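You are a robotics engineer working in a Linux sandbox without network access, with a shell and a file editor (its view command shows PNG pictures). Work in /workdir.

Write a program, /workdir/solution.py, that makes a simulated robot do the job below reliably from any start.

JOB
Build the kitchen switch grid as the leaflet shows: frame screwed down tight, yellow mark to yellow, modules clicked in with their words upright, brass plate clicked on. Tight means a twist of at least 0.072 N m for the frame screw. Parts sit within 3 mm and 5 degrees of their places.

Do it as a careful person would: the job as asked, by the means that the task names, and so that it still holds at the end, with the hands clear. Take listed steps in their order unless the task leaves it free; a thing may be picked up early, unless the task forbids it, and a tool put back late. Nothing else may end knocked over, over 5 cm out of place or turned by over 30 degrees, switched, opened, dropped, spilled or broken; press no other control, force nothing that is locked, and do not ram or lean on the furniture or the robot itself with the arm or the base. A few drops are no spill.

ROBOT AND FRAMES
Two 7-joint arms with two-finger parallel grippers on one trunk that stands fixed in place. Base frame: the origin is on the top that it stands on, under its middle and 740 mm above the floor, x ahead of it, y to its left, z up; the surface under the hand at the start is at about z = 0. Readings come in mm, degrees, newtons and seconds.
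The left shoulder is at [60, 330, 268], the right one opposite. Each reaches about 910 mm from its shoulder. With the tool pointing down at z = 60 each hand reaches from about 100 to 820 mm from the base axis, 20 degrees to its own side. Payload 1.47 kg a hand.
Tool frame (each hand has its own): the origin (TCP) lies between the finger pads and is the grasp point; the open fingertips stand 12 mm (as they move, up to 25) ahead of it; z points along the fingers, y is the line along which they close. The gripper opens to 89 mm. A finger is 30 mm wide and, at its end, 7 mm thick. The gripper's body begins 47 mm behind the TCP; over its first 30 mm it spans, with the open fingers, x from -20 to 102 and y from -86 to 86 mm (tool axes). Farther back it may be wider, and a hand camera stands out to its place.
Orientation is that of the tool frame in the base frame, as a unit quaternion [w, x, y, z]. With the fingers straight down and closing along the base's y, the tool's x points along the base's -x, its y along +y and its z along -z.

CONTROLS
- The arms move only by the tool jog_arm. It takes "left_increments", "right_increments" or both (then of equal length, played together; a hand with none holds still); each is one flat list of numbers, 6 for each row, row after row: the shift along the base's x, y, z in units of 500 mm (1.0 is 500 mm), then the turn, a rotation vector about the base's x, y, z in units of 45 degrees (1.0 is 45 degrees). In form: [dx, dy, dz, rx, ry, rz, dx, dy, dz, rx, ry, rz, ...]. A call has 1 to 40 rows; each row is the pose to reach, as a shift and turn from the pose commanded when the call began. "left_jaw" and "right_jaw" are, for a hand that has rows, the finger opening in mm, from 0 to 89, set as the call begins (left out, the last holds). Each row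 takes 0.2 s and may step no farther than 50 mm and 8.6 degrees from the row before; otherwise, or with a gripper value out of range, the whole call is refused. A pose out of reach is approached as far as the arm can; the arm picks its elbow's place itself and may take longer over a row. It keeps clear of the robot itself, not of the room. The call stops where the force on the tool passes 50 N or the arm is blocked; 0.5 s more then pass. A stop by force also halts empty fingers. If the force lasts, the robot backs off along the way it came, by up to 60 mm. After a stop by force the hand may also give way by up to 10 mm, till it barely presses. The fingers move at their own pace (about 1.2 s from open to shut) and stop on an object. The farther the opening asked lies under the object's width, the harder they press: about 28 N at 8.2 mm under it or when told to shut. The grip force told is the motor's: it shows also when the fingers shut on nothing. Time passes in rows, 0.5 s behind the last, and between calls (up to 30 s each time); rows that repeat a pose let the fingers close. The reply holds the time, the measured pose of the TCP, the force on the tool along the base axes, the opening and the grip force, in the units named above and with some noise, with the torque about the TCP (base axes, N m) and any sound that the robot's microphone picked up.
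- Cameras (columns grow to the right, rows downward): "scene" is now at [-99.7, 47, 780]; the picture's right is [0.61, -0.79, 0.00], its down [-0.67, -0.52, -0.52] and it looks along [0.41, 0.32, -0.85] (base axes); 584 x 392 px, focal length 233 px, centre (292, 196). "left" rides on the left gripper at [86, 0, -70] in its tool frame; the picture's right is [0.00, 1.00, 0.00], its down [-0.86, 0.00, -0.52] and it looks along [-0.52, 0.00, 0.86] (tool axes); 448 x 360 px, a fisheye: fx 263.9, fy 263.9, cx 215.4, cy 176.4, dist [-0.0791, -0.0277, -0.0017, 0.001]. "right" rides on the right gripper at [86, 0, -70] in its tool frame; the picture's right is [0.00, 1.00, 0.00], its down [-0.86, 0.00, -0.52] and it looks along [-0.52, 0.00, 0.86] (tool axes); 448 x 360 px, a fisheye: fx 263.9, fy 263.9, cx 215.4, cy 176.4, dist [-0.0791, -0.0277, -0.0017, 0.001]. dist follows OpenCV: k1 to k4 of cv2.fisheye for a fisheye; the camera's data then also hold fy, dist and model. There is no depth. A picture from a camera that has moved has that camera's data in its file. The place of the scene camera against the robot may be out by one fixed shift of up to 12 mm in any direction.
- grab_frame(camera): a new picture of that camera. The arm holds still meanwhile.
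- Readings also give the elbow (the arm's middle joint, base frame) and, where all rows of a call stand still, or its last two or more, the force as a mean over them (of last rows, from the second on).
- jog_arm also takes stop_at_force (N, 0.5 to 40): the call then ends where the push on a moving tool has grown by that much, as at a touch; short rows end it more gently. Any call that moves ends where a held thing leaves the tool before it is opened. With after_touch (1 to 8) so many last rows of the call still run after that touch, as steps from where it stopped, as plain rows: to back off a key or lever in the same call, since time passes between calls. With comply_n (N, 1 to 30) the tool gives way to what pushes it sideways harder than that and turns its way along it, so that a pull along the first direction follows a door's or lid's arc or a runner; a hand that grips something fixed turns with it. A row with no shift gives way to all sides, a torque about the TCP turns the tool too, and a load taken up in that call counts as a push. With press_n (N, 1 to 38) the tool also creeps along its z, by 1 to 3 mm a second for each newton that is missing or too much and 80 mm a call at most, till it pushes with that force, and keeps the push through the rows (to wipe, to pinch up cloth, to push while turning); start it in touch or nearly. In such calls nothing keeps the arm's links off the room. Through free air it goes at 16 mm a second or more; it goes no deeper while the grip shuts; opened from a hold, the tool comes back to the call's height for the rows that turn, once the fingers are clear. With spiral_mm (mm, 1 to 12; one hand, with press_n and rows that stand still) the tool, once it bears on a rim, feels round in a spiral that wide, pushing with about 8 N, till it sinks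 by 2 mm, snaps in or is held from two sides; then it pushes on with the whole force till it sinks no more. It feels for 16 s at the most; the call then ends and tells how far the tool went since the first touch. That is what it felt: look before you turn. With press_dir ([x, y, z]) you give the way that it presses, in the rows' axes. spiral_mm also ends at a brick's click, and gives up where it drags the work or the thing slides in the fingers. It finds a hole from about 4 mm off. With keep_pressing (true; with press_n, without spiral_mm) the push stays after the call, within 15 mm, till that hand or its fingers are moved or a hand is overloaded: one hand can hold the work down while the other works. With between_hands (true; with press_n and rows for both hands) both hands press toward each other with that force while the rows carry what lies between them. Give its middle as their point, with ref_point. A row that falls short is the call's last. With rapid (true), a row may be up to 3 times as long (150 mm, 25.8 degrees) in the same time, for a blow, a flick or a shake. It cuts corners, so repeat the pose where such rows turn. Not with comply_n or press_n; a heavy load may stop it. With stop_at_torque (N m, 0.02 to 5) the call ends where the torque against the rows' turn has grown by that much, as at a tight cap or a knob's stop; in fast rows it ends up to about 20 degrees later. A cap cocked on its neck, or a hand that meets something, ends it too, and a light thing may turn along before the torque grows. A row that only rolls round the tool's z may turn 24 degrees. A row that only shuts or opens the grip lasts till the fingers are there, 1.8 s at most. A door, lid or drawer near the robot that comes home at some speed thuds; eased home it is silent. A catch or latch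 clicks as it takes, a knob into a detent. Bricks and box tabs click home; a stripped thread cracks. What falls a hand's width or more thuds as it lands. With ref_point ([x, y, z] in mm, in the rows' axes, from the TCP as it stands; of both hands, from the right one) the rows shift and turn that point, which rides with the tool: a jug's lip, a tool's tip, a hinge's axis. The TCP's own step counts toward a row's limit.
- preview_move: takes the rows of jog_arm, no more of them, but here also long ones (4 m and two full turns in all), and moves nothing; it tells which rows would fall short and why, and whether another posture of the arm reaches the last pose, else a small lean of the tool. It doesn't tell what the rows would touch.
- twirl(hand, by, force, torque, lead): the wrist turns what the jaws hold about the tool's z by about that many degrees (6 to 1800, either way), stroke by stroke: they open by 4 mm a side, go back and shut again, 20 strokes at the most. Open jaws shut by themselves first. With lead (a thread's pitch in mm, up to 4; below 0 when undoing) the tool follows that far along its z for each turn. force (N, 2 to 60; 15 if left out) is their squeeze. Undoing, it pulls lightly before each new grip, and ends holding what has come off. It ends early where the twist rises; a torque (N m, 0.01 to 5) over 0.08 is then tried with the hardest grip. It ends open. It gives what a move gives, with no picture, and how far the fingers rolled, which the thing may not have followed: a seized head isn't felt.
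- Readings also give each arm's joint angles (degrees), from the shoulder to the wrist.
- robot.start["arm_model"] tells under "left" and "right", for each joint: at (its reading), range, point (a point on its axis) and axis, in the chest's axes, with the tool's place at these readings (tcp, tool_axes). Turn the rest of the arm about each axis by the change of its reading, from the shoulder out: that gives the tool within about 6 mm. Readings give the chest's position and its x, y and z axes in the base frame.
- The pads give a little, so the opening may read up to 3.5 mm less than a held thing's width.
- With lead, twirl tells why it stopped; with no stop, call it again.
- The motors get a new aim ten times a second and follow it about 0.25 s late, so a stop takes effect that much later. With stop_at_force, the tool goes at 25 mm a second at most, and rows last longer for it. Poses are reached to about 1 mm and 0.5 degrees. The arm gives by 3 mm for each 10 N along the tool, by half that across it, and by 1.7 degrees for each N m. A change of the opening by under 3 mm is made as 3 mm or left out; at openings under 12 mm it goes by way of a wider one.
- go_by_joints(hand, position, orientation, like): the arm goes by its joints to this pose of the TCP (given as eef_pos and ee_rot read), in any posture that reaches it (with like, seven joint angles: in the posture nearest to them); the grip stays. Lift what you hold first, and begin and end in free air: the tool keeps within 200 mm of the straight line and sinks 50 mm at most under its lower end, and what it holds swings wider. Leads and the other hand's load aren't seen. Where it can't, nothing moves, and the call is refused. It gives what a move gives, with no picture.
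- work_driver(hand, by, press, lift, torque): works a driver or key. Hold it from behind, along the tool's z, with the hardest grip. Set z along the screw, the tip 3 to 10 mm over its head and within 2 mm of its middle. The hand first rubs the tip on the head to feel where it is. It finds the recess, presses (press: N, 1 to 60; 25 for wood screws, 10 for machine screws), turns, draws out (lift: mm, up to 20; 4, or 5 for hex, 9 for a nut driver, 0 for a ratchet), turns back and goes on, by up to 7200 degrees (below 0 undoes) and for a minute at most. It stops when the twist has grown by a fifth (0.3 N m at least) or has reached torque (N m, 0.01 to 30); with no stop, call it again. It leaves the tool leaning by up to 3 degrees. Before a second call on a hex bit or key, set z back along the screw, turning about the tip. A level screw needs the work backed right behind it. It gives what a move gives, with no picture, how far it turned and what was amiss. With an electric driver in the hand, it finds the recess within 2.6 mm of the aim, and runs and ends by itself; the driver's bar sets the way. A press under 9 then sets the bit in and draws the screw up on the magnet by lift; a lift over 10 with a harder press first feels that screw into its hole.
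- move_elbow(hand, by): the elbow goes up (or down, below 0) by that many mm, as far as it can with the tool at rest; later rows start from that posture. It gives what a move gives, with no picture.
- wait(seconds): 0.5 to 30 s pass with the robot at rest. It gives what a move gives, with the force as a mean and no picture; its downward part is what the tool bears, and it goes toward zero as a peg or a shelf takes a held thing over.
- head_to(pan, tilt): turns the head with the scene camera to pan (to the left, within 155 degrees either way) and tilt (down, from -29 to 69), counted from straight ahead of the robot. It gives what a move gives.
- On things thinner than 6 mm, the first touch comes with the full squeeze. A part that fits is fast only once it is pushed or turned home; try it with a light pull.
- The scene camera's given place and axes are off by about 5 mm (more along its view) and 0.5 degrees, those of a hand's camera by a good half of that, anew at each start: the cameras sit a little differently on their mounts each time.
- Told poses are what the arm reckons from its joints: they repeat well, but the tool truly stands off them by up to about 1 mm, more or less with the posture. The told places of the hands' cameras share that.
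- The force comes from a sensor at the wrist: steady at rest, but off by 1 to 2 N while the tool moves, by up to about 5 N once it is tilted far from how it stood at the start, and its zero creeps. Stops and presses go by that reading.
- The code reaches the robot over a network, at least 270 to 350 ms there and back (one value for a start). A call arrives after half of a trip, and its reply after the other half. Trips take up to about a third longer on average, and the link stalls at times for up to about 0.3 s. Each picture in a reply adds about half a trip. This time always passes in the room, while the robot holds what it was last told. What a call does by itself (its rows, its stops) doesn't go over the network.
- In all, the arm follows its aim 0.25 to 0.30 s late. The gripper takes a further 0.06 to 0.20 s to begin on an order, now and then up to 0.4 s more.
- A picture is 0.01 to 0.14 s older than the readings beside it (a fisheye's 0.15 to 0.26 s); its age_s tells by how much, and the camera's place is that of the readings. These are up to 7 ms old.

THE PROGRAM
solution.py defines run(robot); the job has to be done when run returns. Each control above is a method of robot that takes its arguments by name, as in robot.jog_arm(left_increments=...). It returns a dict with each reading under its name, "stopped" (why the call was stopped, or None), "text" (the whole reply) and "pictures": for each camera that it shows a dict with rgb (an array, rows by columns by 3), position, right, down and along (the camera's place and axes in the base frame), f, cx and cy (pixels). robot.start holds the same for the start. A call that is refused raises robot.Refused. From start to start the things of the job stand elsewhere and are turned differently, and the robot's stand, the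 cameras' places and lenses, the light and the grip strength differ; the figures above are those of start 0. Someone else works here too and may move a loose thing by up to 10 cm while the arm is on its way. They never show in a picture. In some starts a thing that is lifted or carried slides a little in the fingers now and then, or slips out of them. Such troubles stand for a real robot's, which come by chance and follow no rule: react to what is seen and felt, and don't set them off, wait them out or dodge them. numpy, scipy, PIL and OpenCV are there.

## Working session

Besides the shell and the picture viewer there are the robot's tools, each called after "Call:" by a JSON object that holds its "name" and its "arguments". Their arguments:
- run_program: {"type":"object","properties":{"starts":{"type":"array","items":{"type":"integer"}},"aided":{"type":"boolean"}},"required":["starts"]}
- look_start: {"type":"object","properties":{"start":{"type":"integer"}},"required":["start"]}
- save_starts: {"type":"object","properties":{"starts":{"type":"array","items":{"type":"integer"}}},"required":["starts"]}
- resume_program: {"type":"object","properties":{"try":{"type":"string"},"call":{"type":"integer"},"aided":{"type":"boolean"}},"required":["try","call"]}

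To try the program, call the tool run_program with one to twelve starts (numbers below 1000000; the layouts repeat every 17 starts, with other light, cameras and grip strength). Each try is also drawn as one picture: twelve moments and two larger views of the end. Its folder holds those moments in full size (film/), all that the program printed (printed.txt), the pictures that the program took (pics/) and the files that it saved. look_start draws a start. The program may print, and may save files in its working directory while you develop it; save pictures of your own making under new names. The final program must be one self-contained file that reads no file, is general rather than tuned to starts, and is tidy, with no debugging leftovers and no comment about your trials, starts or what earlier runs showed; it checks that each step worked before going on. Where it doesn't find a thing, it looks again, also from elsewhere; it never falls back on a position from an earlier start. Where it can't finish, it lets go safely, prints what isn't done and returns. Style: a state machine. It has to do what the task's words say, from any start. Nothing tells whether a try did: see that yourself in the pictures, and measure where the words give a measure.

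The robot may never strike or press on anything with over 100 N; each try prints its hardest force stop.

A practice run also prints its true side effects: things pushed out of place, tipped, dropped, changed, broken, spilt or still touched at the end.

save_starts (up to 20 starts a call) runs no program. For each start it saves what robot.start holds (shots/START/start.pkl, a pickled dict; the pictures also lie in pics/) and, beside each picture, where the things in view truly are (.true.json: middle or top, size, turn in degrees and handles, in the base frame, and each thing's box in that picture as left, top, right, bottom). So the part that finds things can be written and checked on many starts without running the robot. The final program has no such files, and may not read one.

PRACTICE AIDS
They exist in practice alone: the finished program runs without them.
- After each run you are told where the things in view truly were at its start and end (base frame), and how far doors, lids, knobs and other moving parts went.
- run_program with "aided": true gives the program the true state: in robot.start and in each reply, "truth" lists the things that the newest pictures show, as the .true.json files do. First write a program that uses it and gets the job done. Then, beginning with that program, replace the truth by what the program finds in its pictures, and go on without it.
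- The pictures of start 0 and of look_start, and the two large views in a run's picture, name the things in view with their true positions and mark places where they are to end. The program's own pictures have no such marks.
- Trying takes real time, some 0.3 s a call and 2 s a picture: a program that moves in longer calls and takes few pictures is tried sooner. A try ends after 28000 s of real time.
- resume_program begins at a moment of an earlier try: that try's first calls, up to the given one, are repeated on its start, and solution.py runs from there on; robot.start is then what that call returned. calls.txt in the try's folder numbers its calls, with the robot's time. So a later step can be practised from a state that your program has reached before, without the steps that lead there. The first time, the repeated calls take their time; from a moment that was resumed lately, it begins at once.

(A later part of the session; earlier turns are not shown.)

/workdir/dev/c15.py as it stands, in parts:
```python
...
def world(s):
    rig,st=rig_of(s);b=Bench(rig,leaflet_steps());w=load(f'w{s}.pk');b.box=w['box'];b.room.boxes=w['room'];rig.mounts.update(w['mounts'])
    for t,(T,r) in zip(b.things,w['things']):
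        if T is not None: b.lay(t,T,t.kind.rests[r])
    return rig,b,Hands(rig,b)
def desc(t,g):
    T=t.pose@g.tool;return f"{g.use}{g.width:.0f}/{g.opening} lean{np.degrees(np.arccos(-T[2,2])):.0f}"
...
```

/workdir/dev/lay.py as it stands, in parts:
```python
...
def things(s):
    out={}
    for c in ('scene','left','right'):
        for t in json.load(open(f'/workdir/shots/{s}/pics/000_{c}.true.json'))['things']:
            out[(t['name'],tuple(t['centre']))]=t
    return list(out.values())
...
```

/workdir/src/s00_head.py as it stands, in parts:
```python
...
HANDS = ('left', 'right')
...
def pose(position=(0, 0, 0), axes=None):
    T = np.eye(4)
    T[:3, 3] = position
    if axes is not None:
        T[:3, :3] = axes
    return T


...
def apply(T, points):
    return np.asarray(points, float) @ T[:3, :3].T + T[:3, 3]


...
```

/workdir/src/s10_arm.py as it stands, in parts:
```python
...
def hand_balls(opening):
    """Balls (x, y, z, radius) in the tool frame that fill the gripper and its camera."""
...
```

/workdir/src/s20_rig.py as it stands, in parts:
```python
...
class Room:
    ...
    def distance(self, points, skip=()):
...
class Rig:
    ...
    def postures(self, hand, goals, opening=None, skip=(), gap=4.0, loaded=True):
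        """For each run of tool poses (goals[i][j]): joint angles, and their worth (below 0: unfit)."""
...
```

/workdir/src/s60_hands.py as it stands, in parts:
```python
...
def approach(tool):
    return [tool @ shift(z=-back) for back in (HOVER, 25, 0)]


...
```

```bash
cd /workdir; cat src/s60_hands.py src/s70_fit.py
```

```text
# ---------------------------------------------------------------- picking up, passing and putting down

HOVER = 75.0       # how far back along the fingers a hand stands to look before it takes a thing
MEETINGS = [(x, y, z, yaw) for z in (150, 200, 260) for yaw in (0, 25, -25, 50, -50)
            for x, y in ((280, 0), (360, 0), (300, 100), (300, -100), (220, 0), (190, 0), (240, 70), (240, -70))]


def approach(tool):
    return [tool @ shift(z=-back) for back in (HOVER, 25, 0)]


def hands_gap(tool, opening, other_tool, other_opening):
    a, b = hand_balls(opening), hand_balls(other_opening)
    return ball_gap(apply(tool, a[:, :3]), a[:, 3], apply(other_tool, b[:, :3]), b[:, 3])


class Hands:
    """Plans and makes the grips that bring a thing from the table into the hand that fits it."""

    def __init__(self, rig, bench):
        self.rig, self.bench = rig, bench

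    # -- planning

    def options(self, thing, T, grips, hands=HANDS):
        """The grips that a hand can make on a thing at pose T, the easiest first: (hand, grip, postures)."""
        found = []
        for hand, opening in itertools.product(hands, sorted({grip.opening for grip in grips})):
            group = [grip for grip in grips if grip.opening == opening]
            runs, worths = self.rig.postures(hand, [approach(T @ grip.tool) for grip in group], opening,
                                             (thing.name, thing.name + ' rest'), gap=1.0, loaded=False)
            stretch = abs(np.linalg.norm(T[:3, 3] - self.rig.arms[hand].foot) - 380) / 100
            found += [(grip.cost + stretch + max(0, 14 - worth), hand, grip, run)
                      for grip, run, worth in zip(group, runs, worths) if worth > 0]
        return [entry[1:] for entry in sorted(found, key=lambda entry: entry[0])]

    def can_fit(self, thing, hand, grip):
        runs = [[shift(z=z) @ seat @ grip.tool for z in (45, 0)] for seat in self.bench.seats(thing.kind, thing.seat)]
        return self.rig.postures(hand, runs, grip.width, self.bench.built(), loaded=False)[1].max() > 0

    def meeting(self, thing, giver, tool, width, takes):
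        """How the other hand can take over from this grip: (its grip, the postures of both), or None."""
        rig, taker, balls = self.rig, OTHER[giver], filling(thing.kind.bulk)
        for take in takes:
            if min(hands_gap(tool, width, take.tool, opening) for opening in (take.width, take.opening)) < 0.5:
                continue
            up, across = -unit(tool[:3, 2] + take.tool[:3, 2]), unit(tool[:3, 2] - take.tool[:3, 2])
            level = turn(Z, 180 * (giver == 'left')) @ pose(axes=[np.cross(across, up), across, up]) \
                @ pose(-(tool[:3, 3] + take.tool[:3, 3]) / 2)
            poses, risks = [], []
            for x, y, z, yaw in MEETINGS:
                T = flat(x, y, yaw, z) @ level
                centres = apply(T, balls[:, :3])
                if (np.minimum(rig.room.distance(centres, (thing.name,)), centres[:, 2]) - balls[:, 3]).min() > 45:
                    poses.append(T)
                    risks.append(max(0, 50 - rig.room.distance(np.array([x, y, 15.0]), (thing.name,))) / 30 + z / 100)
            gives, worth = rig.postures(giver, [approach(T @ tool)[::-2] for T in poses], width, gap=25, loaded=False)
            comes, more = rig.postures(taker, [approach(T @ take.tool)[::2] for T in poses], take.opening, gap=25)
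            worth = np.minimum(np.minimum(worth, more), 12)
            for i in np.argsort(risks - worth, kind='stable')[:15]:    # low and over the bare table, if it may be
                if worth[i] > 0 and rig.arm_gap(taker, comes[i, 0], gives[i, 0], take.opening)[0] > SELF_GAP:
                    return take, gives[i], comes[i]
        return None

    def takes(self, thing, hand, use):
        """The grips by which this hand may take the thing over, to 'fit' it or to 'pass' it back to its place."""
        if use == 'pass':
            return [grip for _, grip, _ in self.options(thing, thing.home, thing.kind.rests[0].grips, (hand,))]
        return [grip for grip in thing.kind.holds if self.can_fit(thing, hand, grip)]

    def leads_on(self, thing, hand, grip):
        """Whether the job can go on from this grip without putting the thing down again."""
        if grip.use == 'fit':
            return self.can_fit(thing, hand, grip)
        return grip.use == 'pass' and (thing.done or bool(
            self.meeting(thing, hand, grip.tool, grip.width, self.takes(thing, OTHER[hand], 'fit'))))

    def ranked(self, thing):
        """Grips on a lying thing, first the untried ones that lead on: (hand, grip, postures, whether it leads on)."""
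        later, last = [], []
        for hand, grip, run in self.options(thing, thing.pose, thing.rest.grips):
            if (hand, grip) in thing.failed:
                last.append((hand, grip, run, False))
            elif self.leads_on(thing, hand, grip):
                yield hand, grip, run, True
            else:
                later.append((hand, grip, run, False))
        yield from later + last

    def free_poses(self, thing, rest):
        """Poses on the bare table where there is room around the thing and both hands reach it."""
        points = apply(self.bench.box, list(itertools.product(span(-300, 400, 25), span(-240, 120, 24), [10])))
        feet = np.array([np.linalg.norm(points - arm.foot, axis=1) for arm in self.rig.arms.values()])
        radius = np.abs(np.array(thing.kind.bulk) - (0, 0, thing.kind.middle)).max()
        merit = np.min([self.rig.room.distance(points, (thing.name,)) - radius, (feet.min(0) - 200) / 1.5,
                        (np.linalg.norm(points, axis=1) - 120) / 1.5, (700 - feet.max(0)) / 1.5], 0)
        middle = apply(rest.pose, (0, 0, thing.kind.middle))
        return [flat(*points[i, :2], yaw) @ shift(-middle[0], -middle[1]) @ rest.pose
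                for i in np.argsort(-merit)[:9:4] for yaw in (0, 45, -45, 90, -90, 135, -135, 180)]

    # -- doing

    def hold(self, thing, hand, grip):
        thing.hand, thing.grip, thing.in_hand = hand, grip, inverse(grip.tool)
        balls = filling(thing.kind.bulk)
        self.rig.load[hand] = np.c_[apply(thing.in_hand, balls[:, :3]), balls[:, 3]]
        self.bench.forget(thing)

    def holds(self, thing):
        return thing.hand is not None and self.rig.width(thing.hand) > max(2.0, thing.grip.width - 8)

    def let_go(self, thing, opening=None):
        hand, thing.hand = thing.hand, None
        self.rig.load[hand] = None
        self.rig.jaws(hand, opening or thing.grip.opening)

    def withdraw(self, hand, by=HOVER):
        self.rig.move(hand, self.rig.tool(hand) @ shift(z=-by), 20)

    def close_on(self, hand, grip, name, tries=1):
        """Shut the fingers.  Too wide or too narrow a hold tells that they are in too far or not far enough."""
        for left in reversed(range(tries)):
            width = self.rig.jaws(hand, 0)
            if width > 2 and abs(width - grip.width) < (6 if grip.use == 'shift' else 2):
                return
            self.rig.jaws(hand, grip.opening)
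            if left:
                self.rig.touch(hand, self.rig.tool(hand) @ shift(z=2.5 * np.sign(grip.width - width)), 4)
        self.withdraw(hand)
        raise Trouble(f'the fingers close to {width:.1f} mm on the {name}')

    def hover(self, thing):
        """Bring a hand over a lying thing, ready for the best grip that it can get to."""
        for hand, grip, run, leads_on in itertools.islice(self.ranked(thing), 8):
            try:
                self.rig.travel(hand, run, grip.opening)
            except Trouble:
                continue
            self.rig.jaws(hand, grip.opening)
            if self.rig.allows(hand, thing.pose @ grip.tool):
                return hand, grip, leads_on
            thing.failed += ((hand, grip),)
        thing.failed += (None,) * 3
        raise Trouble(f'no hand gets at the {thing.name}')

    def pick(self, thing):
        rig = self.rig
        for _ in range(3):
            hand, grip, leads_on = self.hover(thing)
            planned = thing.pose
            if not self.bench.confirm(thing, [self.bench.snap(hand)]):
                raise Trouble(f'the {thing.name} is not where it was')
            if grip in thing.rest.grips and np.less(apart(planned, thing.pose), (20, 20)).all() \
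                    and self.options(thing, thing.pose, [grip], (hand,)):
                break
        else:
            raise Trouble(f'the {thing.name} looks different each time')
        goal = thing.pose @ grip.tool
        thing.failed += ((hand, grip),)
        if apart(planned, thing.pose)[0] > 3:
            rig.move(hand, goal @ shift(z=-HOVER))
        rig.move(hand, goal @ shift(z=-35))
        if thing.kind is SCREW:
            rig.touch(hand, goal @ shift(z=-8))
            rig.touch(hand, goal @ shift(z=3), 2, 1)
        else:
            rig.touch(hand, goal)
        if rig.over(hand, goal) > 4:
            self.withdraw(hand)
            raise Trouble(f'the fingers land on something at the {thing.name}')
        self.close_on(hand, grip, thing.name)
        if thing.home is None:
            thing.home = thing.pose
        thing.failed = ()
        self.hold(thing, hand, grip if leads_on else replace(grip, use='shift'))
        rig.move(hand, shift(z=25) @ goal @ shift(z=-45), 15)

    def hand_over(self, thing):
        """Pass a thing that was picked up on to the hand that fits it, or back again."""
        rig, bench, giver, taker = self.rig, self.bench, thing.hand, OTHER[thing.hand]
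        takes = self.takes(thing, taker, 'pass' if thing.grip.use == 'fit' else 'fit')
        plan = self.meeting(thing, giver, inverse(thing.in_hand), thing.grip.width, takes)
        if not plan:
            raise Askew(f'the hands cannot pass the {thing.name}')
        take, gives, comes = plan
        rig.jaws(taker, take.opening)
        rig.travel(giver, gives)
        rig.travel(taker, comes, together=True)
        T = bench.measure_held(thing, [bench.snap(giver), bench.snap(taker)], False)[1] @ rig.tool(giver) @ thing.in_hand
        if hands_gap(inverse(thing.in_hand), thing.grip.width, take.tool, take.width) < -1:
            raise Askew(f'the {thing.name} has slid in the fingers')
        goal = T @ take.tool
        rig.move(taker, goal @ shift(z=10 - HOVER))
        if rig.touch(taker, goal, 4, 4):
            rig.jog(taker, rig.tool(taker) @ shift(z=-2))
        if apart(goal, rig.tool(taker))[0] > 5:
            self.withdraw(taker)
            raise Trouble(f'the fingers meet something at the {thing.name}')
        self.close_on(taker, take, thing.name, tries=3)
        self.let_go(thing)
        self.hold(thing, taker, take)
        self.withdraw(giver)

    def put_down(self, thing, poses, rest):
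        """Set a held thing down at the first of these poses that the hand reaches, and look how it lies."""
        rig, hand = self.rig, thing.hand
        tools = [T @ inverse(thing.in_hand) for T in poses]
        i = rig.reach(hand, [[shift(z=25) @ T @ shift(z=-45), shift(z=15) @ T] for T in tools], thing.grip.opening,
                      (thing.name + ' rest',), gap=1.0)
        rig.move(hand, shift(z=15) @ tools[i])
        rig.touch(hand, shift(z=-6) @ tools[i], 2.5, 1.5)
        self.let_go(thing)
        self.bench.lay(thing, poses[i], rest)
        self.withdraw(hand)
        self.bench.confirm(thing, [self.bench.snap(hand)])

    def set_aside(self, thing, places=()):
        """Put a held thing down where it is easy to take, unless one of the given places will do."""
        if thing.kind is DRIVER and thing.grip.use == 'fit':
            self.hand_over(thing)
        rest = thing.rest
        if thing.grip.use == 'fit' or thing.kind in (FRAME, PLATE):
            rest = Rest(shift(z=-np.min(thing.kind.bulk, (0, 1))[2]), 360, [])
        self.put_down(thing, list(places) + self.free_poses(thing, rest), rest)


# ---------------------------------------------------------------- fitting the parts

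TIGHT = 0.2        # N m; well over the 0.072 that is asked and far from harming the thread
PITCH = 0.7        # of the screws


class Fitter:
    """The steps of the leaflet, each for a thing that a hand holds end-on."""

    def __init__(self, rig, bench, hands):
        self.rig, self.bench, self.hands = rig, bench, hands

    def side_view(self, hand, point):
        """The other hand's picture of a point, taken across this hand's own line of sight."""
        other, own = OTHER[hand], heading(-self.rig.tool(hand)[:3, 0])
        self.rig.jaws(other, 89)
        runs = [[eye_on(point, distance, own + yaw, tilt)] for distance, tilt in ((250, 25), (300, 20), (340, 5))
                for yaw in (90, -90, 65, -65, 115, -115, 40, -40, 140, -140)]
        try:
            self.rig.reach(other, runs, gap=25, together=True)
        except Trouble:
            return []
        return [self.bench.snap(other)]

    def come_over(self, thing, seat, above):
        """Carry a held thing to some way over its seat; gives the pose of the seat that suits the arm."""
        rig, bench, hand = self.rig, self.bench, thing.hand
        outward = bench.box[:3, 3] - rig.arms[hand].foot
        seats = sorted(bench.seats(thing.kind, seat), key=lambda T: -outward @ (T @ inverse(thing.in_hand))[:3, 0])
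        runs = [[shift(z=z) @ T @ inverse(thing.in_hand) for z in (above + 35, 0)] for T in seats]
        if rig.postures(hand, runs, skip=bench.built())[1].max() <= 0:
            raise Askew(f'the {hand} hand cannot fit the {thing.name} from this grip')
        seat = seats[rig.reach(hand, runs, skip=bench.built())]
        rig.move(hand, shift(z=above + 6) @ seat @ inverse(thing.in_hand))
        return seat

    def line_up(self, thing, place, above):
        """Bring a held thing to hang right over its seat; gives the tool's pose that would seat it."""
        rig, bench, hand = self.rig, self.bench, thing.hand
        seat = self.come_over(thing, place, above)
        own = bench.snap(hand)
        if thing.kind is MODULE and word_below(own, rig.tool(hand) @ thing.in_hand) < -0.15:
            thing.in_hand = thing.in_hand @ turn(Z, 180)
            seat = self.come_over(thing, place, above)
            own = bench.snap(hand)
        goal = seat @ inverse(thing.in_hand)
        for again in range(3):
            views = [bench.snap(hand) if again else own] + self.side_view(hand, apply(seat, (0, 0, 15)))
            off = bench.measure_held(thing, views, True)[0]
            before, goal = goal, off @ seat @ inverse(thing.in_hand)
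            if -goal[2, 2] < np.cos(np.radians(20)):
                raise Askew(f'the {thing.name} sits askew in the fingers')
            if not rig.allows(hand, shift(z=-12) @ goal):
                rig.park(OTHER[hand], rig.joints(hand))
            rig.move(hand, shift(z=above) @ goal, 10)
            if np.less(apart(before, goal), (4, 3)).all():
                break
        return goal

    def feel_in(self, thing, goal, force, inside, stuck):
        """Lower a thing to a touch; feel round if it then stands more than 'inside' over its seat."""
        rig, hand = self.rig, thing.hand
        rig.touch(hand, shift(z=-4) @ goal, 3, 1.5)
        if rig.over(hand, goal) > inside:
            rig.jog(hand, hold=2, press_n=force, spiral_mm=3, press_dir=[0, 0, -1])
        if rig.over(hand, goal) > stuck:
            rig.ease(hand)
            self.hands.withdraw(hand, 40)
            raise Trouble(f'the {thing.name} does not go into its place')

    def click_home(self, hand, goal):
        """Press ever harder till it clicks, with all that the arm may give if need be."""
        rig = self.rig
        clicked = any(rig.press(hand, force, rows, give) for force, rows, give
                      in ((5, 3, 2), (14, 8, 2), (26, 8, 3), (38, 8, 3), (38, 8, 1.5)))
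        for _ in range(0 if clicked else 3):
            reply = rig.jog(hand, rig.tool(hand) @ shift(z=1.2), hold=2, comply_n=2)
            clicked = clicks(reply)
            if clicked or reply['stopped']:
                break
        return clicked and rig.over(hand, goal) < 3

    def stand_over(self, point, opening, yaws):
        """Bring the nearer hand, empty, over a point of the assembly; gives it and its pose with the tips there."""
        rig, tips = self.rig, point + finger_reach(opening) * Z
        trouble = None
        for hand in sorted(HANDS, key=lambda h: np.linalg.norm(rig.tool(h)[:3, 3] - tips)):
            rig.jaws(hand, opening)
            goals = sorted((down(tips, yaw) for yaw in yaws), key=lambda T: apart(T, rig.tool(hand))[1])
            try:
                goal = goals[rig.reach(hand, [[shift(z=35) @ T, T] for T in goals], skip=self.bench.built())]
                rig.move(hand, shift(z=14) @ goal)
                return hand, goal
            except Trouble as refusal:
                trouble = refusal
        raise trouble

    def frame(self, thing):
        hand = thing.hand
        self.feel_in(thing, self.line_up(thing, thing.seat, 20), 6, 2, 2.5)
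        self.rig.ease(hand)
        self.hands.let_go(thing)
        self.hands.withdraw(hand, 110)
        self.bench.frame = self.bench.see_seated(thing, hand)
        self.bench.lay(thing, self.bench.frame)

    def screw(self, thing):
        """Feel the screw into its hole."""
        goal = self.line_up(thing, thing.seat, 27)
        self.feel_in(thing, goal, 3, 4.5, 12)
        self.rig.ease(thing.hand)
        self.bench.lay(thing, goal @ thing.in_hand)
        self.hands.let_go(thing, 20)

    def run_down(self, screw):
        """Turn a screw that stands in its hole down with the fingers."""
        rig = self.rig
        hand = min(HANDS, key=lambda h: np.linalg.norm(rig.tool(h)[:3, 3] - screw.last))
        goal = down(screw.pose[:3, 3] + finger_reach(20) * Z, heading(-rig.tool(hand)[:3, 0]))
        if apart(goal, rig.tool(hand))[0] < 20:
            rig.move(hand, shift(z=8) @ goal, 3)
        else:
            hand, goal = self.stand_over(screw.pose[:3, 3], 20, range(0, 360, 45))
        rig.touch(hand, shift(z=-4) @ goal, 2, 1)
        goal = shift(z=rig.over(hand, goal)) @ goal
        rig.move(hand, shift(z=3) @ goal)
        if abs(rig.jaws(hand, 0) - screw.grip.width) > 2:
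            rig.jaws(hand, 20)
            self.hands.withdraw(hand, 40)
            self.bench.forget(screw)
            raise Trouble(f'the {screw.name} does not stand in its hole')
        for lead in (PITCH, PITCH / 10, PITCH / 10, PITCH / 10):    # lower down the fingers would meet the frame
            why = rig.call('twirl', hand=hand, by=950, force=15, lead=lead)['stopped'] or ''
            rig.aim[hand] = rig.tool(hand)
            if any(float(twist) > 0.04 for twist in re.findall(r'([\d.]+) N m', why)):
                break
            rig.move(hand, shift(z=1.3) @ goal)
        self.hands.withdraw(hand, 40)

    def tighten(self, driver, screw):
        rig, hand = self.rig, driver.hand
        for _ in range(4):
            goal = self.line_up(driver, np.add(screw.seat, (0, 0, 4)), 8)
            reply = rig.call('work_driver', hand=hand, by=2400, press=10, lift=4, torque=TIGHT)
            rig.aim[hand], low = rig.tool(hand), rig.over(hand, goal) < 2.5
            rig.move(hand, shift(z=30) @ rig.tool(hand), 10)
            if 'twist' in (reply['stopped'] or '') and low:
                return
        raise Trouble(f'the {screw.name} does not come tight')

    def module(self, thing):
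        rig, hand = self.rig, thing.hand
        goal = self.line_up(thing, thing.seat, 28)
        self.feel_in(thing, goal, 8, 18, 18)
        clicked = self.click_home(hand, goal)
        rig.ease(hand)
        if not clicked and not (rig.touch(hand, shift(z=8) @ rig.tool(hand), 4) and rig.over(hand, goal) < 3):
            self.hands.withdraw(hand, 40)
            raise Trouble(f'the {thing.name} does not click in')
        self.hands.let_go(thing, 42)
        self.bench.lay(thing, self.bench.seats(MODULE, thing.seat)[0])
        self.hands.withdraw(hand)

    def plate(self, thing):
        """Let the plate down over the modules' heads."""
        hand = thing.hand
        goal = self.line_up(thing, thing.seat, 24)
        self.rig.touch(hand, goal, 3, 1)
        self.hands.let_go(thing, 44)
        self.bench.lay(thing, goal @ thing.in_hand)
        self.hands.withdraw(hand, 40)

    def press_plate(self, thing):
        """Push on the plate's middle with shut fingers; rub it round first if it lies on the heads."""
        rig, frame = self.rig, self.bench.frame
        hand, goal = self.stand_over(apply(frame, thing.seat), 0, heading(frame[:3, 0]) + np.array([0, 180]))
        rig.touch(hand, shift(z=-2) @ goal, 3, 1)
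        rig.press(hand, 4, 3)
        for radius in (1.0, 2.0, 3.0):
            if rig.over(hand, goal) > 4:
                rig.rub(hand, radius, 5)
        clicked = rig.over(hand, goal) < 4 and self.click_home(hand, goal)
        self.hands.withdraw(hand, 110)
        if not clicked:
            raise Trouble('the plate does not click on')
        self.bench.see_seated(thing, hand)
```

```bash
cd /workdir; cat src/s80_job.py; cat dev/hook.py; cat dev/c15.py dev/c14.py dev/lg.sh
```

```text
# ---------------------------------------------------------------- the state machine

class State(Enum):
    FIND_BOX = auto()
    SURVEY = auto()
    NEXT = auto()
    FIND = auto()
    PICK = auto()
    HAND_OVER = auto()
    SHIFT = auto()
    FIT = auto()
    SECURE = auto()
    PUT_BACK = auto()
    RECOVER = auto()
    GIVE_UP = auto()
    CLEAR = auto()
    END = auto()


MOST_TROUBLES = 8      # in one step of the leaflet


class Job:
    """Each state is a method that does its part, checks it and names the next state."""

    def __init__(self, robot):
        self.rig = Rig(robot)
        self.things = leaflet_steps()
        self.bench = Bench(self.rig, self.things)
        self.hands = Hands(self.rig, self.bench)
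        self.fitter = Fitter(self.rig, self.bench, self.hands)
        self.thing = self.trouble = None
        self.troubles, self.surveyed, self.tight = 0, False, []

    def run(self, state=State.FIND_BOX):
        while state is not State.END:
            try:
                state = getattr(self, state.name.lower())()
            except Trouble as trouble:
                print(f'{state.name}: {trouble}')
                self.trouble, self.troubles = trouble, self.troubles + 1
                state = {State.GIVE_UP: State.CLEAR, State.CLEAR: State.END}.get(
                    state, State.RECOVER if self.troubles < MOST_TROUBLES else State.GIVE_UP)
        self.report()

    def report(self):
        undone = [f'{thing.name} not fitted' for thing in self.things if not thing.done and thing.kind is not DRIVER]
        undone += [f'{thing.name} not tight' for thing in self.things if thing.kind is SCREW and thing not in self.tight]
        undone += [f'{thing.name} not put back' for thing in self.things if thing.kind is DRIVER and self.astray(thing)]
        print('Not done: ' + ', '.join(undone) if undone else 'The switch grid is built.')

    @staticmethod
    def astray(tool):
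        if tool.home is None or tool.pose is None:
            return tool.home is not None
        return np.linalg.norm(tool.pose[:3, 3] - tool.home[:3, 3]) > 25 or tool.pose[:3, 2] @ tool.home[:3, 2] < 0.96

    def find_box(self):
        for pan, tilt in ((None, None), (0, 58), (35, 58), (-35, 58), (0, 40)):
            if pan is not None:
                self.rig.call('head_to', pan=pan, tilt=tilt)
            if self.bench.spot_box(self.bench.snap('scene')):
                return State.SURVEY
        raise Trouble('the box and the leaflet are not in sight')

    def survey(self):
        bench, views = self.bench, []
        for hand in HANDS:
            self.rig.jaws(hand, 89)
            ahead = heading(bench.box[:3, 3] - self.rig.arms[hand].foot)
            for yaw, tilt in ((-110, 0), (-30, -5), (40, 5), (110, -10)):
                views += bench.look(apply(bench.box, (0, 0, 45)), 215, tilt, (ahead + yaw, ahead + 0.7 * yaw), (hand,))
        views += bench.sweep()
        bench.calibrate(views)
        bench.survey(views)
        self.surveyed = True
        return State.NEXT

    def next(self):
        """Choose what to do from how the first unfinished thing lies or is held."""
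        thing = next((thing for thing in self.things
                      if not thing.done or thing.kind is DRIVER and self.astray(thing)), None)
        if thing is not self.thing:
            self.thing, self.troubles = thing, 0
        if thing is None:
            return State.CLEAR
        if thing.hand is None:
            if thing.pose is not None and thing.rest is None:
                return State.SECURE
            return State.FIND if thing.pose is None else State.PICK
        if thing.grip.use == 'shift':
            return State.SHIFT
        if thing.grip.use == 'pass':
            return State.PUT_BACK if thing.done else State.HAND_OVER
        return State.HAND_OVER if thing.done else State.FIT

    def find(self):
        thing = self.thing
        self.bench.find(thing, thing.last if len(thing.failed) >= 3 else None)
        thing.failed = ()
        return State.PICK

    def pick(self):
        self.hands.pick(self.thing)
        return State.NEXT

    def hand_over(self):
        self.hands.hand_over(self.thing)
        return State.NEXT

    def shift(self):
        self.hands.set_aside(self.thing)
        return State.NEXT

    def fit(self):
        thing, fitter = self.thing, self.fitter
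        if thing.kind is DRIVER:
            for screw in self.things:
                if screw.kind is SCREW and screw not in self.tight:
                    fitter.tighten(thing, screw)
                    self.tight.append(screw)
        else:
            {FRAME: fitter.frame, SCREW: fitter.screw, MODULE: fitter.module, PLATE: fitter.plate}[thing.kind](thing)
        thing.done = thing.kind not in (SCREW, PLATE)
        return State.NEXT

    def secure(self):
        """Fasten a screw or the plate, which the hand has only put in place."""
        (self.fitter.run_down if self.thing.kind is SCREW else self.fitter.press_plate)(self.thing)
        self.thing.done = True
        return State.NEXT

    def put_back(self):
        self.hands.set_aside(self.thing, [self.thing.home])
        return State.NEXT

    def recover(self):
        """Get the hands free, and see whether the thing is still in them."""
        rig, thing = self.rig, self.thing
        if not self.surveyed:
            return State.FIND_BOX
        rig.call('wait', seconds=0.5)
        if thing.hand and not self.hands.holds(thing):
            thing.last = apply(rig.tool(thing.hand) @ thing.in_hand, (0, 0, thing.kind.middle))
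            self.hands.let_go(thing)
        for hand in HANDS:
            rig.ease(hand)
            rig.aim[hand] = rig.tool(hand)
            if min(rig.room_gap(hand, None)[0], rig.arm_gap(hand, None)[0]) < 12:
                rig.jog(hand, rig.tool(hand) @ shift(z=-45), 15)
        if thing.hand and (isinstance(self.trouble, Askew) or self.troubles % 3 == 0):
            return State.SHIFT
        if thing.rest and len(thing.failed) >= 3:
            self.bench.forget(thing)
        return State.NEXT

    def give_up(self):
        """Put down what is held."""
        if self.thing and self.hands.holds(self.thing):
            self.hands.set_aside(self.thing, [self.thing.home] * (self.thing.kind is DRIVER))
        return State.CLEAR

    def clear(self):
        for hand in HANDS:
            self.rig.park(hand, self.rig.joints(OTHER[hand]))
        return State.END


def run(robot):
    Job(robot).run()


# ---- development hooks (never part of the final program)
import pickle as _pk, time as _time, traceback as _tb, base64 as _b64
_log = open('log.txt', 'w')
_S = dict(n=0, job=None, truth={}, k=0)
def _say(*a):
    print(*a, file=_log, flush=True)
def _r(v, d=1): return np.round(np.asarray(v, float), d).tolist()
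def _err(A, B):
    D = inverse(B) @ A; return _r(np.r_[D[:3, 3], np.degrees(Rotation.from_matrix(D[:3, :3]).as_rotvec())])
_call = Rig.call
def _call2(self, control, **k):
    try: r = _call(self, control, **k)
    except Trouble as e:
        _say('   REFUSED', control, e); raise
    _S['n'] += 1
    if control == 'preview_move':
        _say(f"  {_S['n']} preview", r['text'][:200]); return r
    if control == 'grab_frame':
        _S['truth'] = r.get('truth'); return r
    h = k.get('hand') or ('left' if 'left_increments' in k else 'right')
    o = {a: (round(b, 2) if isinstance(b, float) else b) for a, b in k.items() if a not in ('hand', 'position', 'orientation', 'like') and 'incr' not in a}
    if h + '_increments' in k: o['d'] = _r(np.array(k[h + '_increments'][-6:]) * [500, 500, 500, 45, 45, 45])
    extra = [l for l in r['text'].split('\n') if not l.startswith(('left_', 'right_', 'chest', 'head', 't:', 'stopped', 'truth', 'stops so', 'left joints', 'right joints'))]
    _say(f"  {_S['n']} t{r['t']:.0f} {control[:5]} {h[0]}", o, _r(r[h + '_eef_pos']), 'F', r[h + '_force'], 'Tz', r[h + '_ft_torque'][2], 'w', r[h + '_grip_width'], (r['stopped'] or '')[:110], ' '.join(extra)[:260])
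    return r
Rig.call = _call2
def _state(job):
    ts = job.things; ks = lambda t: (t.kind.rests.index(t.rest) if t.rest in t.kind.rests else None)
    return dict(things=[dict(pose=t.pose, rest=ks(t), last=t.last, home=t.home, hand=t.hand, in_hand=t.in_hand, done=t.done,
                             grip=t.grip and dict(vars(t.grip))) for t in ts], boxes=job.rig.room.boxes, mounts=dict(job.rig.mounts),
                camera_shift=job.rig.camera_shift, aim=dict(job.rig.aim), load=dict(job.rig.load), box=job.bench.box, leaflet=job.bench.leaflet,
                frame=job.bench.frame, tight=[ts.index(t) for t in job.tight], cur=ts.index(job.thing) if job.thing else None,
                arms={h: vars(a) for h, a in job.rig.arms.items()},
                read={k: v for k, v in job.rig.now.items() if k not in ('pictures', 'text', 'truth', 'arm_model')})
def _restore(job, d):
    for t, e in zip(job.things, d['things']):
        vars(t).update(e); t.rest = None if e['rest'] is None else t.kind.rests[e['rest']]; t.grip = e['grip'] and Grip(**e['grip'])
    rig, b = job.rig, job.bench
    rig.room.boxes = d['boxes']; rig.mounts.update(d['mounts']); rig.camera_shift = d['camera_shift']; rig.aim = dict(d['aim']); rig.load = dict(d['load'])
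    for h in HANDS: vars(rig.arms[h]).update(d['arms'][h])
    b.box, b.leaflet, b.frame = d['box'], d['leaflet'], d['frame']; job.tight = [job.things[i] for i in d['tight']]
    job.thing = None if d['cur'] is None else job.things[d['cur']]; job.surveyed = True
_snap = Bench.snap
def _snap2(self, camera):
    pic = self.rig.call('grab_frame', camera=camera)['pictures'][camera]
    d = dict(pic); d.update(cam=camera, truth=_S['truth'], state=_state(_S['job'])); d['read'] = d['state']['read']
    _pk.dump(d, open(f"v{_S['n']:04d}_{_S['tag']}.pkl", 'wb')); _say(f"  {_S['n']} snap {camera}")
    return View(self.rig, camera, pic)
Bench.snap = _snap2
def _wrap_state(name):
    f = getattr(Job, name)
    def g(self):
        _S['job'], _S['tag'] = self, name + ('_' + self.thing.name.replace(' ', '') if self.thing else '')
        if name != 'next':
            _say(f"== {_S['tag']} call {_S['n']} cpu {_time.process_time():.0f}")
            _pk.dump(_state(self), open(f"s{_S['n']:04d}_{_S['tag']}.st", 'wb'))
        try: return f(self)
        except Trouble as e:
            _say('!! TROUBLE', type(e).__name__, e); raise
        except Exception:
            _say(_tb.format_exc()); print(_tb.format_exc()[-500:]); return State.END
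    setattr(Job, name, g)
for _s in State:
    if _s is not State.END: _wrap_state(_s.name.lower())
_settle = settle
def settle(kind, views, point, *a):
    r = _settle(kind, views, point, *a)
    if len(views) == 1: _say('   settle', round(r[0], 2), 'rest', kind.rests.index(r[2]), _r(apply(r[1], (0, 0, kind.middle)) - point), round(heading((r[1] @ inverse(r[2].pose))[:3, 0])))
    return r
_mh = Bench.measure_held
def _mh2(self, thing, views, over):
    before = thing.in_hand; r = _mh(self, thing, views, over); tool = views[0].tools[thing.hand]; T = tool @ thing.in_hand
    p = thing.grip.tool
    _say('   held', 'vs nominal', _err(thing.in_hand @ p, pose()), 'change', _err(thing.in_hand, before), 'offs', [_r(apply(o, T[:3, 3]) - T[:3, 3]) + [round(heading(o[:3, 0]), 2)] for o in r],
         'like', [round(float(likeness(thing.kind.shape, [v], o @ inverse(r[0]) @ T)[0]), 2) for v, o in zip(views, r)])
    return r
Bench.measure_held = _mh2
_wb = word_below
def word_below(view, T):
    r = _wb(view, T); _say('   word', round(float(r), 2)); return r
_pick = Hands.hover
def _hover(self, thing):
    h, g, l = _pick(self, thing); T = thing.pose @ g.tool
    _say('   grip', h, g.use, g.width, g.opening, 'lean', round(float(np.degrees(np.arccos(min(1, -T[2, 2]))))), _r(thing.last), l); return h, g, l
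Hands.hover = _hover
_RESUME = None
def run(robot):
    if _RESUME:
        d, first = _pk.loads(_b64.b64decode(_RESUME))
        class _Arm(Arm):
            def __init__(self, *a): self.foot = np.zeros(3)
        globals()['Arm'] = _Arm
        st = robot.start; st.setdefault('arm_model', dict.fromkeys(HANDS))
        for k, v in d['read'].items(): st.setdefault(k, v)
        pics = st.setdefault('pictures', {})
        for h in HANDS: pics.setdefault(h, dict(right=X, down=Y, along=Z, position=X))
        job = Job(robot); _restore(job, d); job.run(State[first])
    else:
        job = Job(robot); job.run()
    print('sim', job.rig.now['t'], 'calls', _S['n'])
from c14 import *
def world(s):
    rig,st=rig_of(s);b=Bench(rig,leaflet_steps());w=load(f'w{s}.pk');b.box=w['box'];b.room.boxes=w['room'];rig.mounts.update(w['mounts'])
    for t,(T,r) in zip(b.things,w['things']):
        if T is not None: b.lay(t,T,t.kind.rests[r])
    return rig,b,Hands(rig,b)
def desc(t,g):
    T=t.pose@g.tool;return f"{g.use}{g.width:.0f}/{g.opening} lean{np.degrees(np.arccos(-T[2,2])):.0f}"
if __name__=='__main__':
  for s in map(int,sys.argv[1:]):
    t0=time.process_time();rig,b,H=world(s);out=str(s)
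    for t in b.things:
        if t.pose is None: continue
        r=None
        for hand,g,run,l in itertools.islice(H.ranked(t),8):
            gap=max(rig.arm_gap(hand,run,q,g.opening).min() for q in PARKS)
            if gap>SELF_GAP: r=(hand,g,gap);break
        if r is None: out+=f' | {t.name} NONE {t.last[:2].round()}'
        elif g.use=='shift' or g.cost>2.5 or gap<30: out+=f' | {t.name} {hand[0]} {desc(t,g)} {gap:.0f}'
        if t.kind is not DRIVER: b.forget(t)
    print(out,round(time.process_time()-t0),flush=True)
from data import *
def tpart(t,kind):
    if kind is MODULE: return flat(*t['centre'][:2],t['yaw']+180)@shift(3.5)@kind.rests[0].pose
    if kind is DRIVER: return flat(*t['centre'][:2],t['yaw']+180)@shift(-102)@kind.rests[0].pose
    return tpose(t)@kind.rests[0].pose
KEY={'frame':'grid frame','left screw':'frame screw','right screw':'frame screw','screwdriver':'driver','brass plate':'brass'}
def key(t): return KEY.get(t.name) or [w for w in('oven','hob','fridge','neon','fuse') if w in t.name][0]
if __name__=='__main__':
  for s in (map(int,sys.argv[1:]) if sys.argv[1:] else range(17)):
    t0=time.process_time();rig,st=rig_of(s);b=Bench(rig,leaflet_steps());ok=b.spot_box(start_views(rig,st)[0])
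    L=tpose(tt(s,'leaflet')[0])@shift(0,-96);e0=err(b.leaflet,L)[[0,1,5]]
    V=views(rig,s,'survey')+views(rig,s,'box');b.calibrate(V);b.survey(V)
    out=f"{s} {ok} box {err(b.box,tbox(s))[[0,1,5]].round(1)} leaf {e0.round()} {err(b.leaflet,L)[[0,1,5]].round()}"
    for t in b.things:
        if t.pose is None: out+=f' | {t.name} MISSING';continue
        tr=min(tt(s,key(t)),key=lambda u:np.linalg.norm(u['centre'][:2]-t.last[:2]));r=t.kind.rests[0].pose
        if t.kind is SCREW:
            d=np.linalg.norm(tr['centre'][:2]-t.last[:2])
            if d>6: out+=f' | {t.name} {d:.0f}'
            continue
        e=err(t.pose@inverse(t.rest.pose),tpart(tr,t.kind)@inverse(r))[[0,1,5]]
        if t.kind is PLATE: e[2]=wrap(e[2],180)
        if t.rest is not t.kind.rests[0] or np.abs(e).max()>4: out+=f' | {t.name} r{t.kind.rests.index(t.rest)} {e.round()}'
    if 'block' not in b.room.boxes or np.linalg.norm(b.room.boxes['block'][0][0][:2,3]-tt(s,'screw block')[0]['centre'][:2])>4: out+=' | block'
    print(out,round(time.process_time()-t0),flush=True)
    pickle.dump(dict(box=b.box,room=b.room.boxes,things=[(t.pose,t.kind.rests.index(t.rest) if t.rest else 0) for t in b.things],mounts=rig.mounts),open(f'w{s}.pk','wb'))
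#!/bin/bash
# lg.sh run from to
sed -e 's/joints allow a turn.*//' -e "s/'//g" -e 's/stopped (\(left\|right\) hand): /ST:/' -e 's/; the commanded pose is now the measured one//' -e 's/\.0\([],]\)/\1/g' -e 's/, /,/g' /workdir/runs/$1/log.txt | awk -v a=$2 -v b=$3 '{ if ($1 ~ /^[0-9]+$/) n=$1; if (n>=a && n<=b) print }' | sed -e "s/stops so far.*//" | grep -v "^ *[0-9]* t[0-9]* go_by.* w [0-9.]* *$" | cut -c1-${4:-230}
```

```bash
cd /workdir/dev; (timeout 500 python3 c14.py 0 1 2 3 4 5 6 7 8 > c14a.txt 2>&1 &) ; timeout 500 python3 c14.py 9 10 11 12 13 14 15 16 > c14b.txt 2>&1; sleep 25; cat c14a.txt c14b.txt; timeout 200 python3 c15.py 5 8 0
```

```text
0 True box [ 0.2  0.8 -0. ] leaf [-2. -2.  0.] [ 1.  4. -0.] 20
1 True box [ 0.5 -0.5 -0.1] leaf [ 6. 22. -0.] [ 3. -0.  0.] | screwdriver r0 [ 5.  2. -1.] 20
2 True box [-0.1  0.1 -0.1] leaf [ 9. 11.  1.] [3. 2. 0.] 20
3 True box [ 0.4 -0.  -0. ] leaf [ 1.  4. -0.] [ 0.  2. -0.] 20
4 True box [ 0.3 -0.5 -0.1] leaf [13.  1.  1.] [2. 1. 0.] 20
5 True box [0.4 0.4 0. ] leaf [-13.  16.  -0.] [ 5.  4. -1.] 19
6 True box [ 0.3  0.5 -0. ] leaf [-2. 12.  0.] [ 2.  2. -0.] | screwdriver r0 [ 4.  3. -1.] 20
7 True box [ 0.5  0.4 -0. ] leaf [ 6. 14. -1.] [ 0.  4. -1.] 21
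8 True box [-0.6  0.1  0. ] leaf [-8. -3. -1.] [ 0.  1. -0.] | screwdriver r0 [ 5.  2. -1.] 18
9 True box [ 0.6  0.1 -0. ] leaf [-3.  7. -0.] [ 0.  2. -1.] 20
10 True box [-0.3  0.3  0. ] leaf [-4. 22. -1.] [ 0.  5. -1.] 22
11 True box [ 0.5  0.1 -0.1] leaf [ 4.  6. -0.] [ 2.  5. -0.] | oven switch r0 [ -3. -17. -81.] 21
12 True box [ 0.6 -0.3 -0. ] leaf [ -0. -10.  -0.] [ 1.  1. -0.] 20
13 True box [ 0.3 -0.5 -0. ] leaf [-19.   7.  -1.] [ 4.  3. -1.] 20
14 True box [ 0.2 -0.4 -0.1] leaf [-8. 17.  0.] [3. 0. 0.] 18
15 True box [-0.  -0.7  0. ] leaf [-9.  2.  0.] [1. 0. 0.] 20
16 True box [ 0.2  0.1 -0. ] leaf [ 8. -4.  1.] [2. 1. 0.] 19
5 | right screw NONE [439. -92.] | oven switch r pass36/44 lean0 441 | neon l shift42/56 lean15 184 9
8 | frame l fit40/50 lean10 458 | middle fuse l shift38/54 lean0 465 | brass plate r fit38/48 lean10 478 10
0 11
```

```bash
cd /workdir/dev; cat h5.py; cat > t1.py <<'E'
from c15 import *
rig,b,H=world(5)
t=b.things[2]
for n,bx in b.room.boxes.items():
    d=b.room.distance(t.last[None],[k for k in b.room.boxes if k!=n])[0]
    if d<80: print(n,d.round(1))
print(t.pose.round(2))
for g in t.rest.grips:
    T=t.pose@g.tool
    hb=hand_balls(g.opening);c=apply(T,hb[:,:3])
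    gp=np.minimum(b.room.distance(c,(t.name,))-hb[:,3],99)
    print(desc(t,g),round(gp.min(),1),hb[gp.argmin()].round(),[rig.postures(h,[approach(T)],g.opening,(t.name,),gap=1.0)[1].round() for h in HANDS])
E
timeout 100 python3 t1.py; python3 h5.py 5 "right screw"
```

```text
from c15 import *
s=int(sys.argv[1]);rig,b,H=world(s);V=views(rig,s,'survey')
ims=[]
for n in sys.argv[2:]:
    t=[t for t in b.things if n in t.name][0]
    v=best_views(V,t.last,1)[0]
    ims.append(Image.fromarray(ortho(v,shift(*t.last[:2],12)@turn(Z,-90),110,110,0.45)))
    print(t.name,t.last,heading(t.pose[:3,2]),[(k,round(float(min(np.linalg.norm(np.maximum(np.abs((t.last-T[:3,3])@T[:3,:3])-h,0)) for T,h in bx)))) for k,bx in b.room.boxes.items() if min(np.linalg.norm(np.maximum(np.abs((t.last-T[:3,3])@T[:3,:3])-h,0)) for T,h in bx)<70])
sheet(ims,'a.png',3,1)
box 20.5
block 34.0
oven switch 64.3
right fuse 74.3
right screw -2.0
[[  0.05  -0.89   0.45 441.58]
 [  0.11   0.45   0.89 -86.58]
 [ -0.99   0.     0.12   4.52]
 [  0.     0.     0.     1.  ]]
pass4/16 lean0 0.7 [ 10. -14.  10.   6.] [array([-1.]), array([-1.])]
pass4/16 lean0 0.7 [-10.  14.  10.   6.] [array([-1.]), array([-1.])]
pass4/16 lean15 0.4 [ 12. -12.  21.   4.] [array([-3.]), array([-3.])]
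pass4/16 lean15 0.4 [-12.  12.  21.   4.] [array([-3.]), array([-3.])]
shift9/20 lean0 -6.6 [-10.  16.  10.   6.] [array([-31.]), array([-31.])]
shift9/20 lean0 -6.6 [ 10. -16.  10.   6.] [array([-31.]), array([-31.])]
shift9/20 lean15 -11.9 [-12.  14.  21.   4.] [array([-52.]), array([-52.])]
shift9/20 lean15 -11.9 [ 12. -14.  21.   4.] [array([-52.]), array([-52.])]
shift9/20 lean15 -2.0 [-10.  16.  10.   6.] [array([-12.]), array([-12.])]
shift9/20 lean15 -2.0 [ 10. -16.  10.   6.] [array([-12.]), array([-12.])]
shift9/20 lean30 -8.4 [-12.  14.  21.   4.] [array([-38.]), array([-38.])]
shift9/20 lean30 -8.4 [ 12. -14.  21.   4.] [array([-38.]), array([-38.])]
shift9/20 lean30 -3.2 [-10.  16.  10.   6.] [array([-17.]), array([-17.])]
shift9/20 lean30 -3.2 [ 10. -16.  10.   6.] [array([-17.]), array([-17.])]
shift9/20 lean45 -15.9 [ 86.   0. -70.  21.] [array([-68.]), array([-68.])]
shift9/20 lean45 -4.6 [  6. -14.  21.   4.] [array([-23.]), array([-23.])]
shift9/20 lean45 -5.7 [-10.  16.  -1.   6.] [array([-27.]), array([-27.])]
shift9/20 lean45 -5.7 [ 10. -16.  -1.   6.] [array([-30.]), array([-30.])]
shift24/36 lean0 -8.4 [-10. -24.  10.   6.] [array([-38.]), array([-38.])]
shift24/36 lean0 -8.4 [10. 24. 10.  6.] [array([-38.]), array([-38.])]
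shift24/36 lean15 -8.4 [-12. -22.  20.   4.] [array([-38.]), array([-38.])]
shift24/36 lean15 -8.4 [12. 22. 20.  4.] [array([-38.]), array([-38.])]
shift24/36 lean15 -6.4 [-10. -24.  10.   6.] [array([-29.]), array([-29.])]
shift24/36 lean15 -6.4 [10. 24. 10.  6.] [array([-29.]), array([-29.])]
shift24/36 lean30 -7.6 [-12. -22.  20.   4.] [array([-99.]), array([-34.])]
shift24/36 lean30 -7.6 [12. 22. 20.  4.] [array([-99.]), array([-34.])]
shift24/36 lean30 -7.3 [-10. -24.  10.   6.] [array([-33.]), array([-33.])]
shift24/36 lean30 -7.3 [10. 24. 10.  6.] [array([-33.]), array([-33.])]
shift24/36 lean45 -9.9 [ 86.   0. -70.  21.] [array([-686.]), array([-99.])]
shift24/36 lean45 -4.1 [ 6. 22. 20.  4.] [array([-677.]), array([-20.])]
shift24/36 lean45 -8.6 [-10. -24.  10.   6.] [array([-39.]), array([-39.])]
shift24/36 lean45 -26.0 [ 86.   0. -70.  21.] [array([-108.]), array([-108.])]
right screw [438.9  -91.9    3.79] 63.231862786572734 [('box', 21), ('block', 34), ('oven switch', 64), ('right screw', 0)]
```

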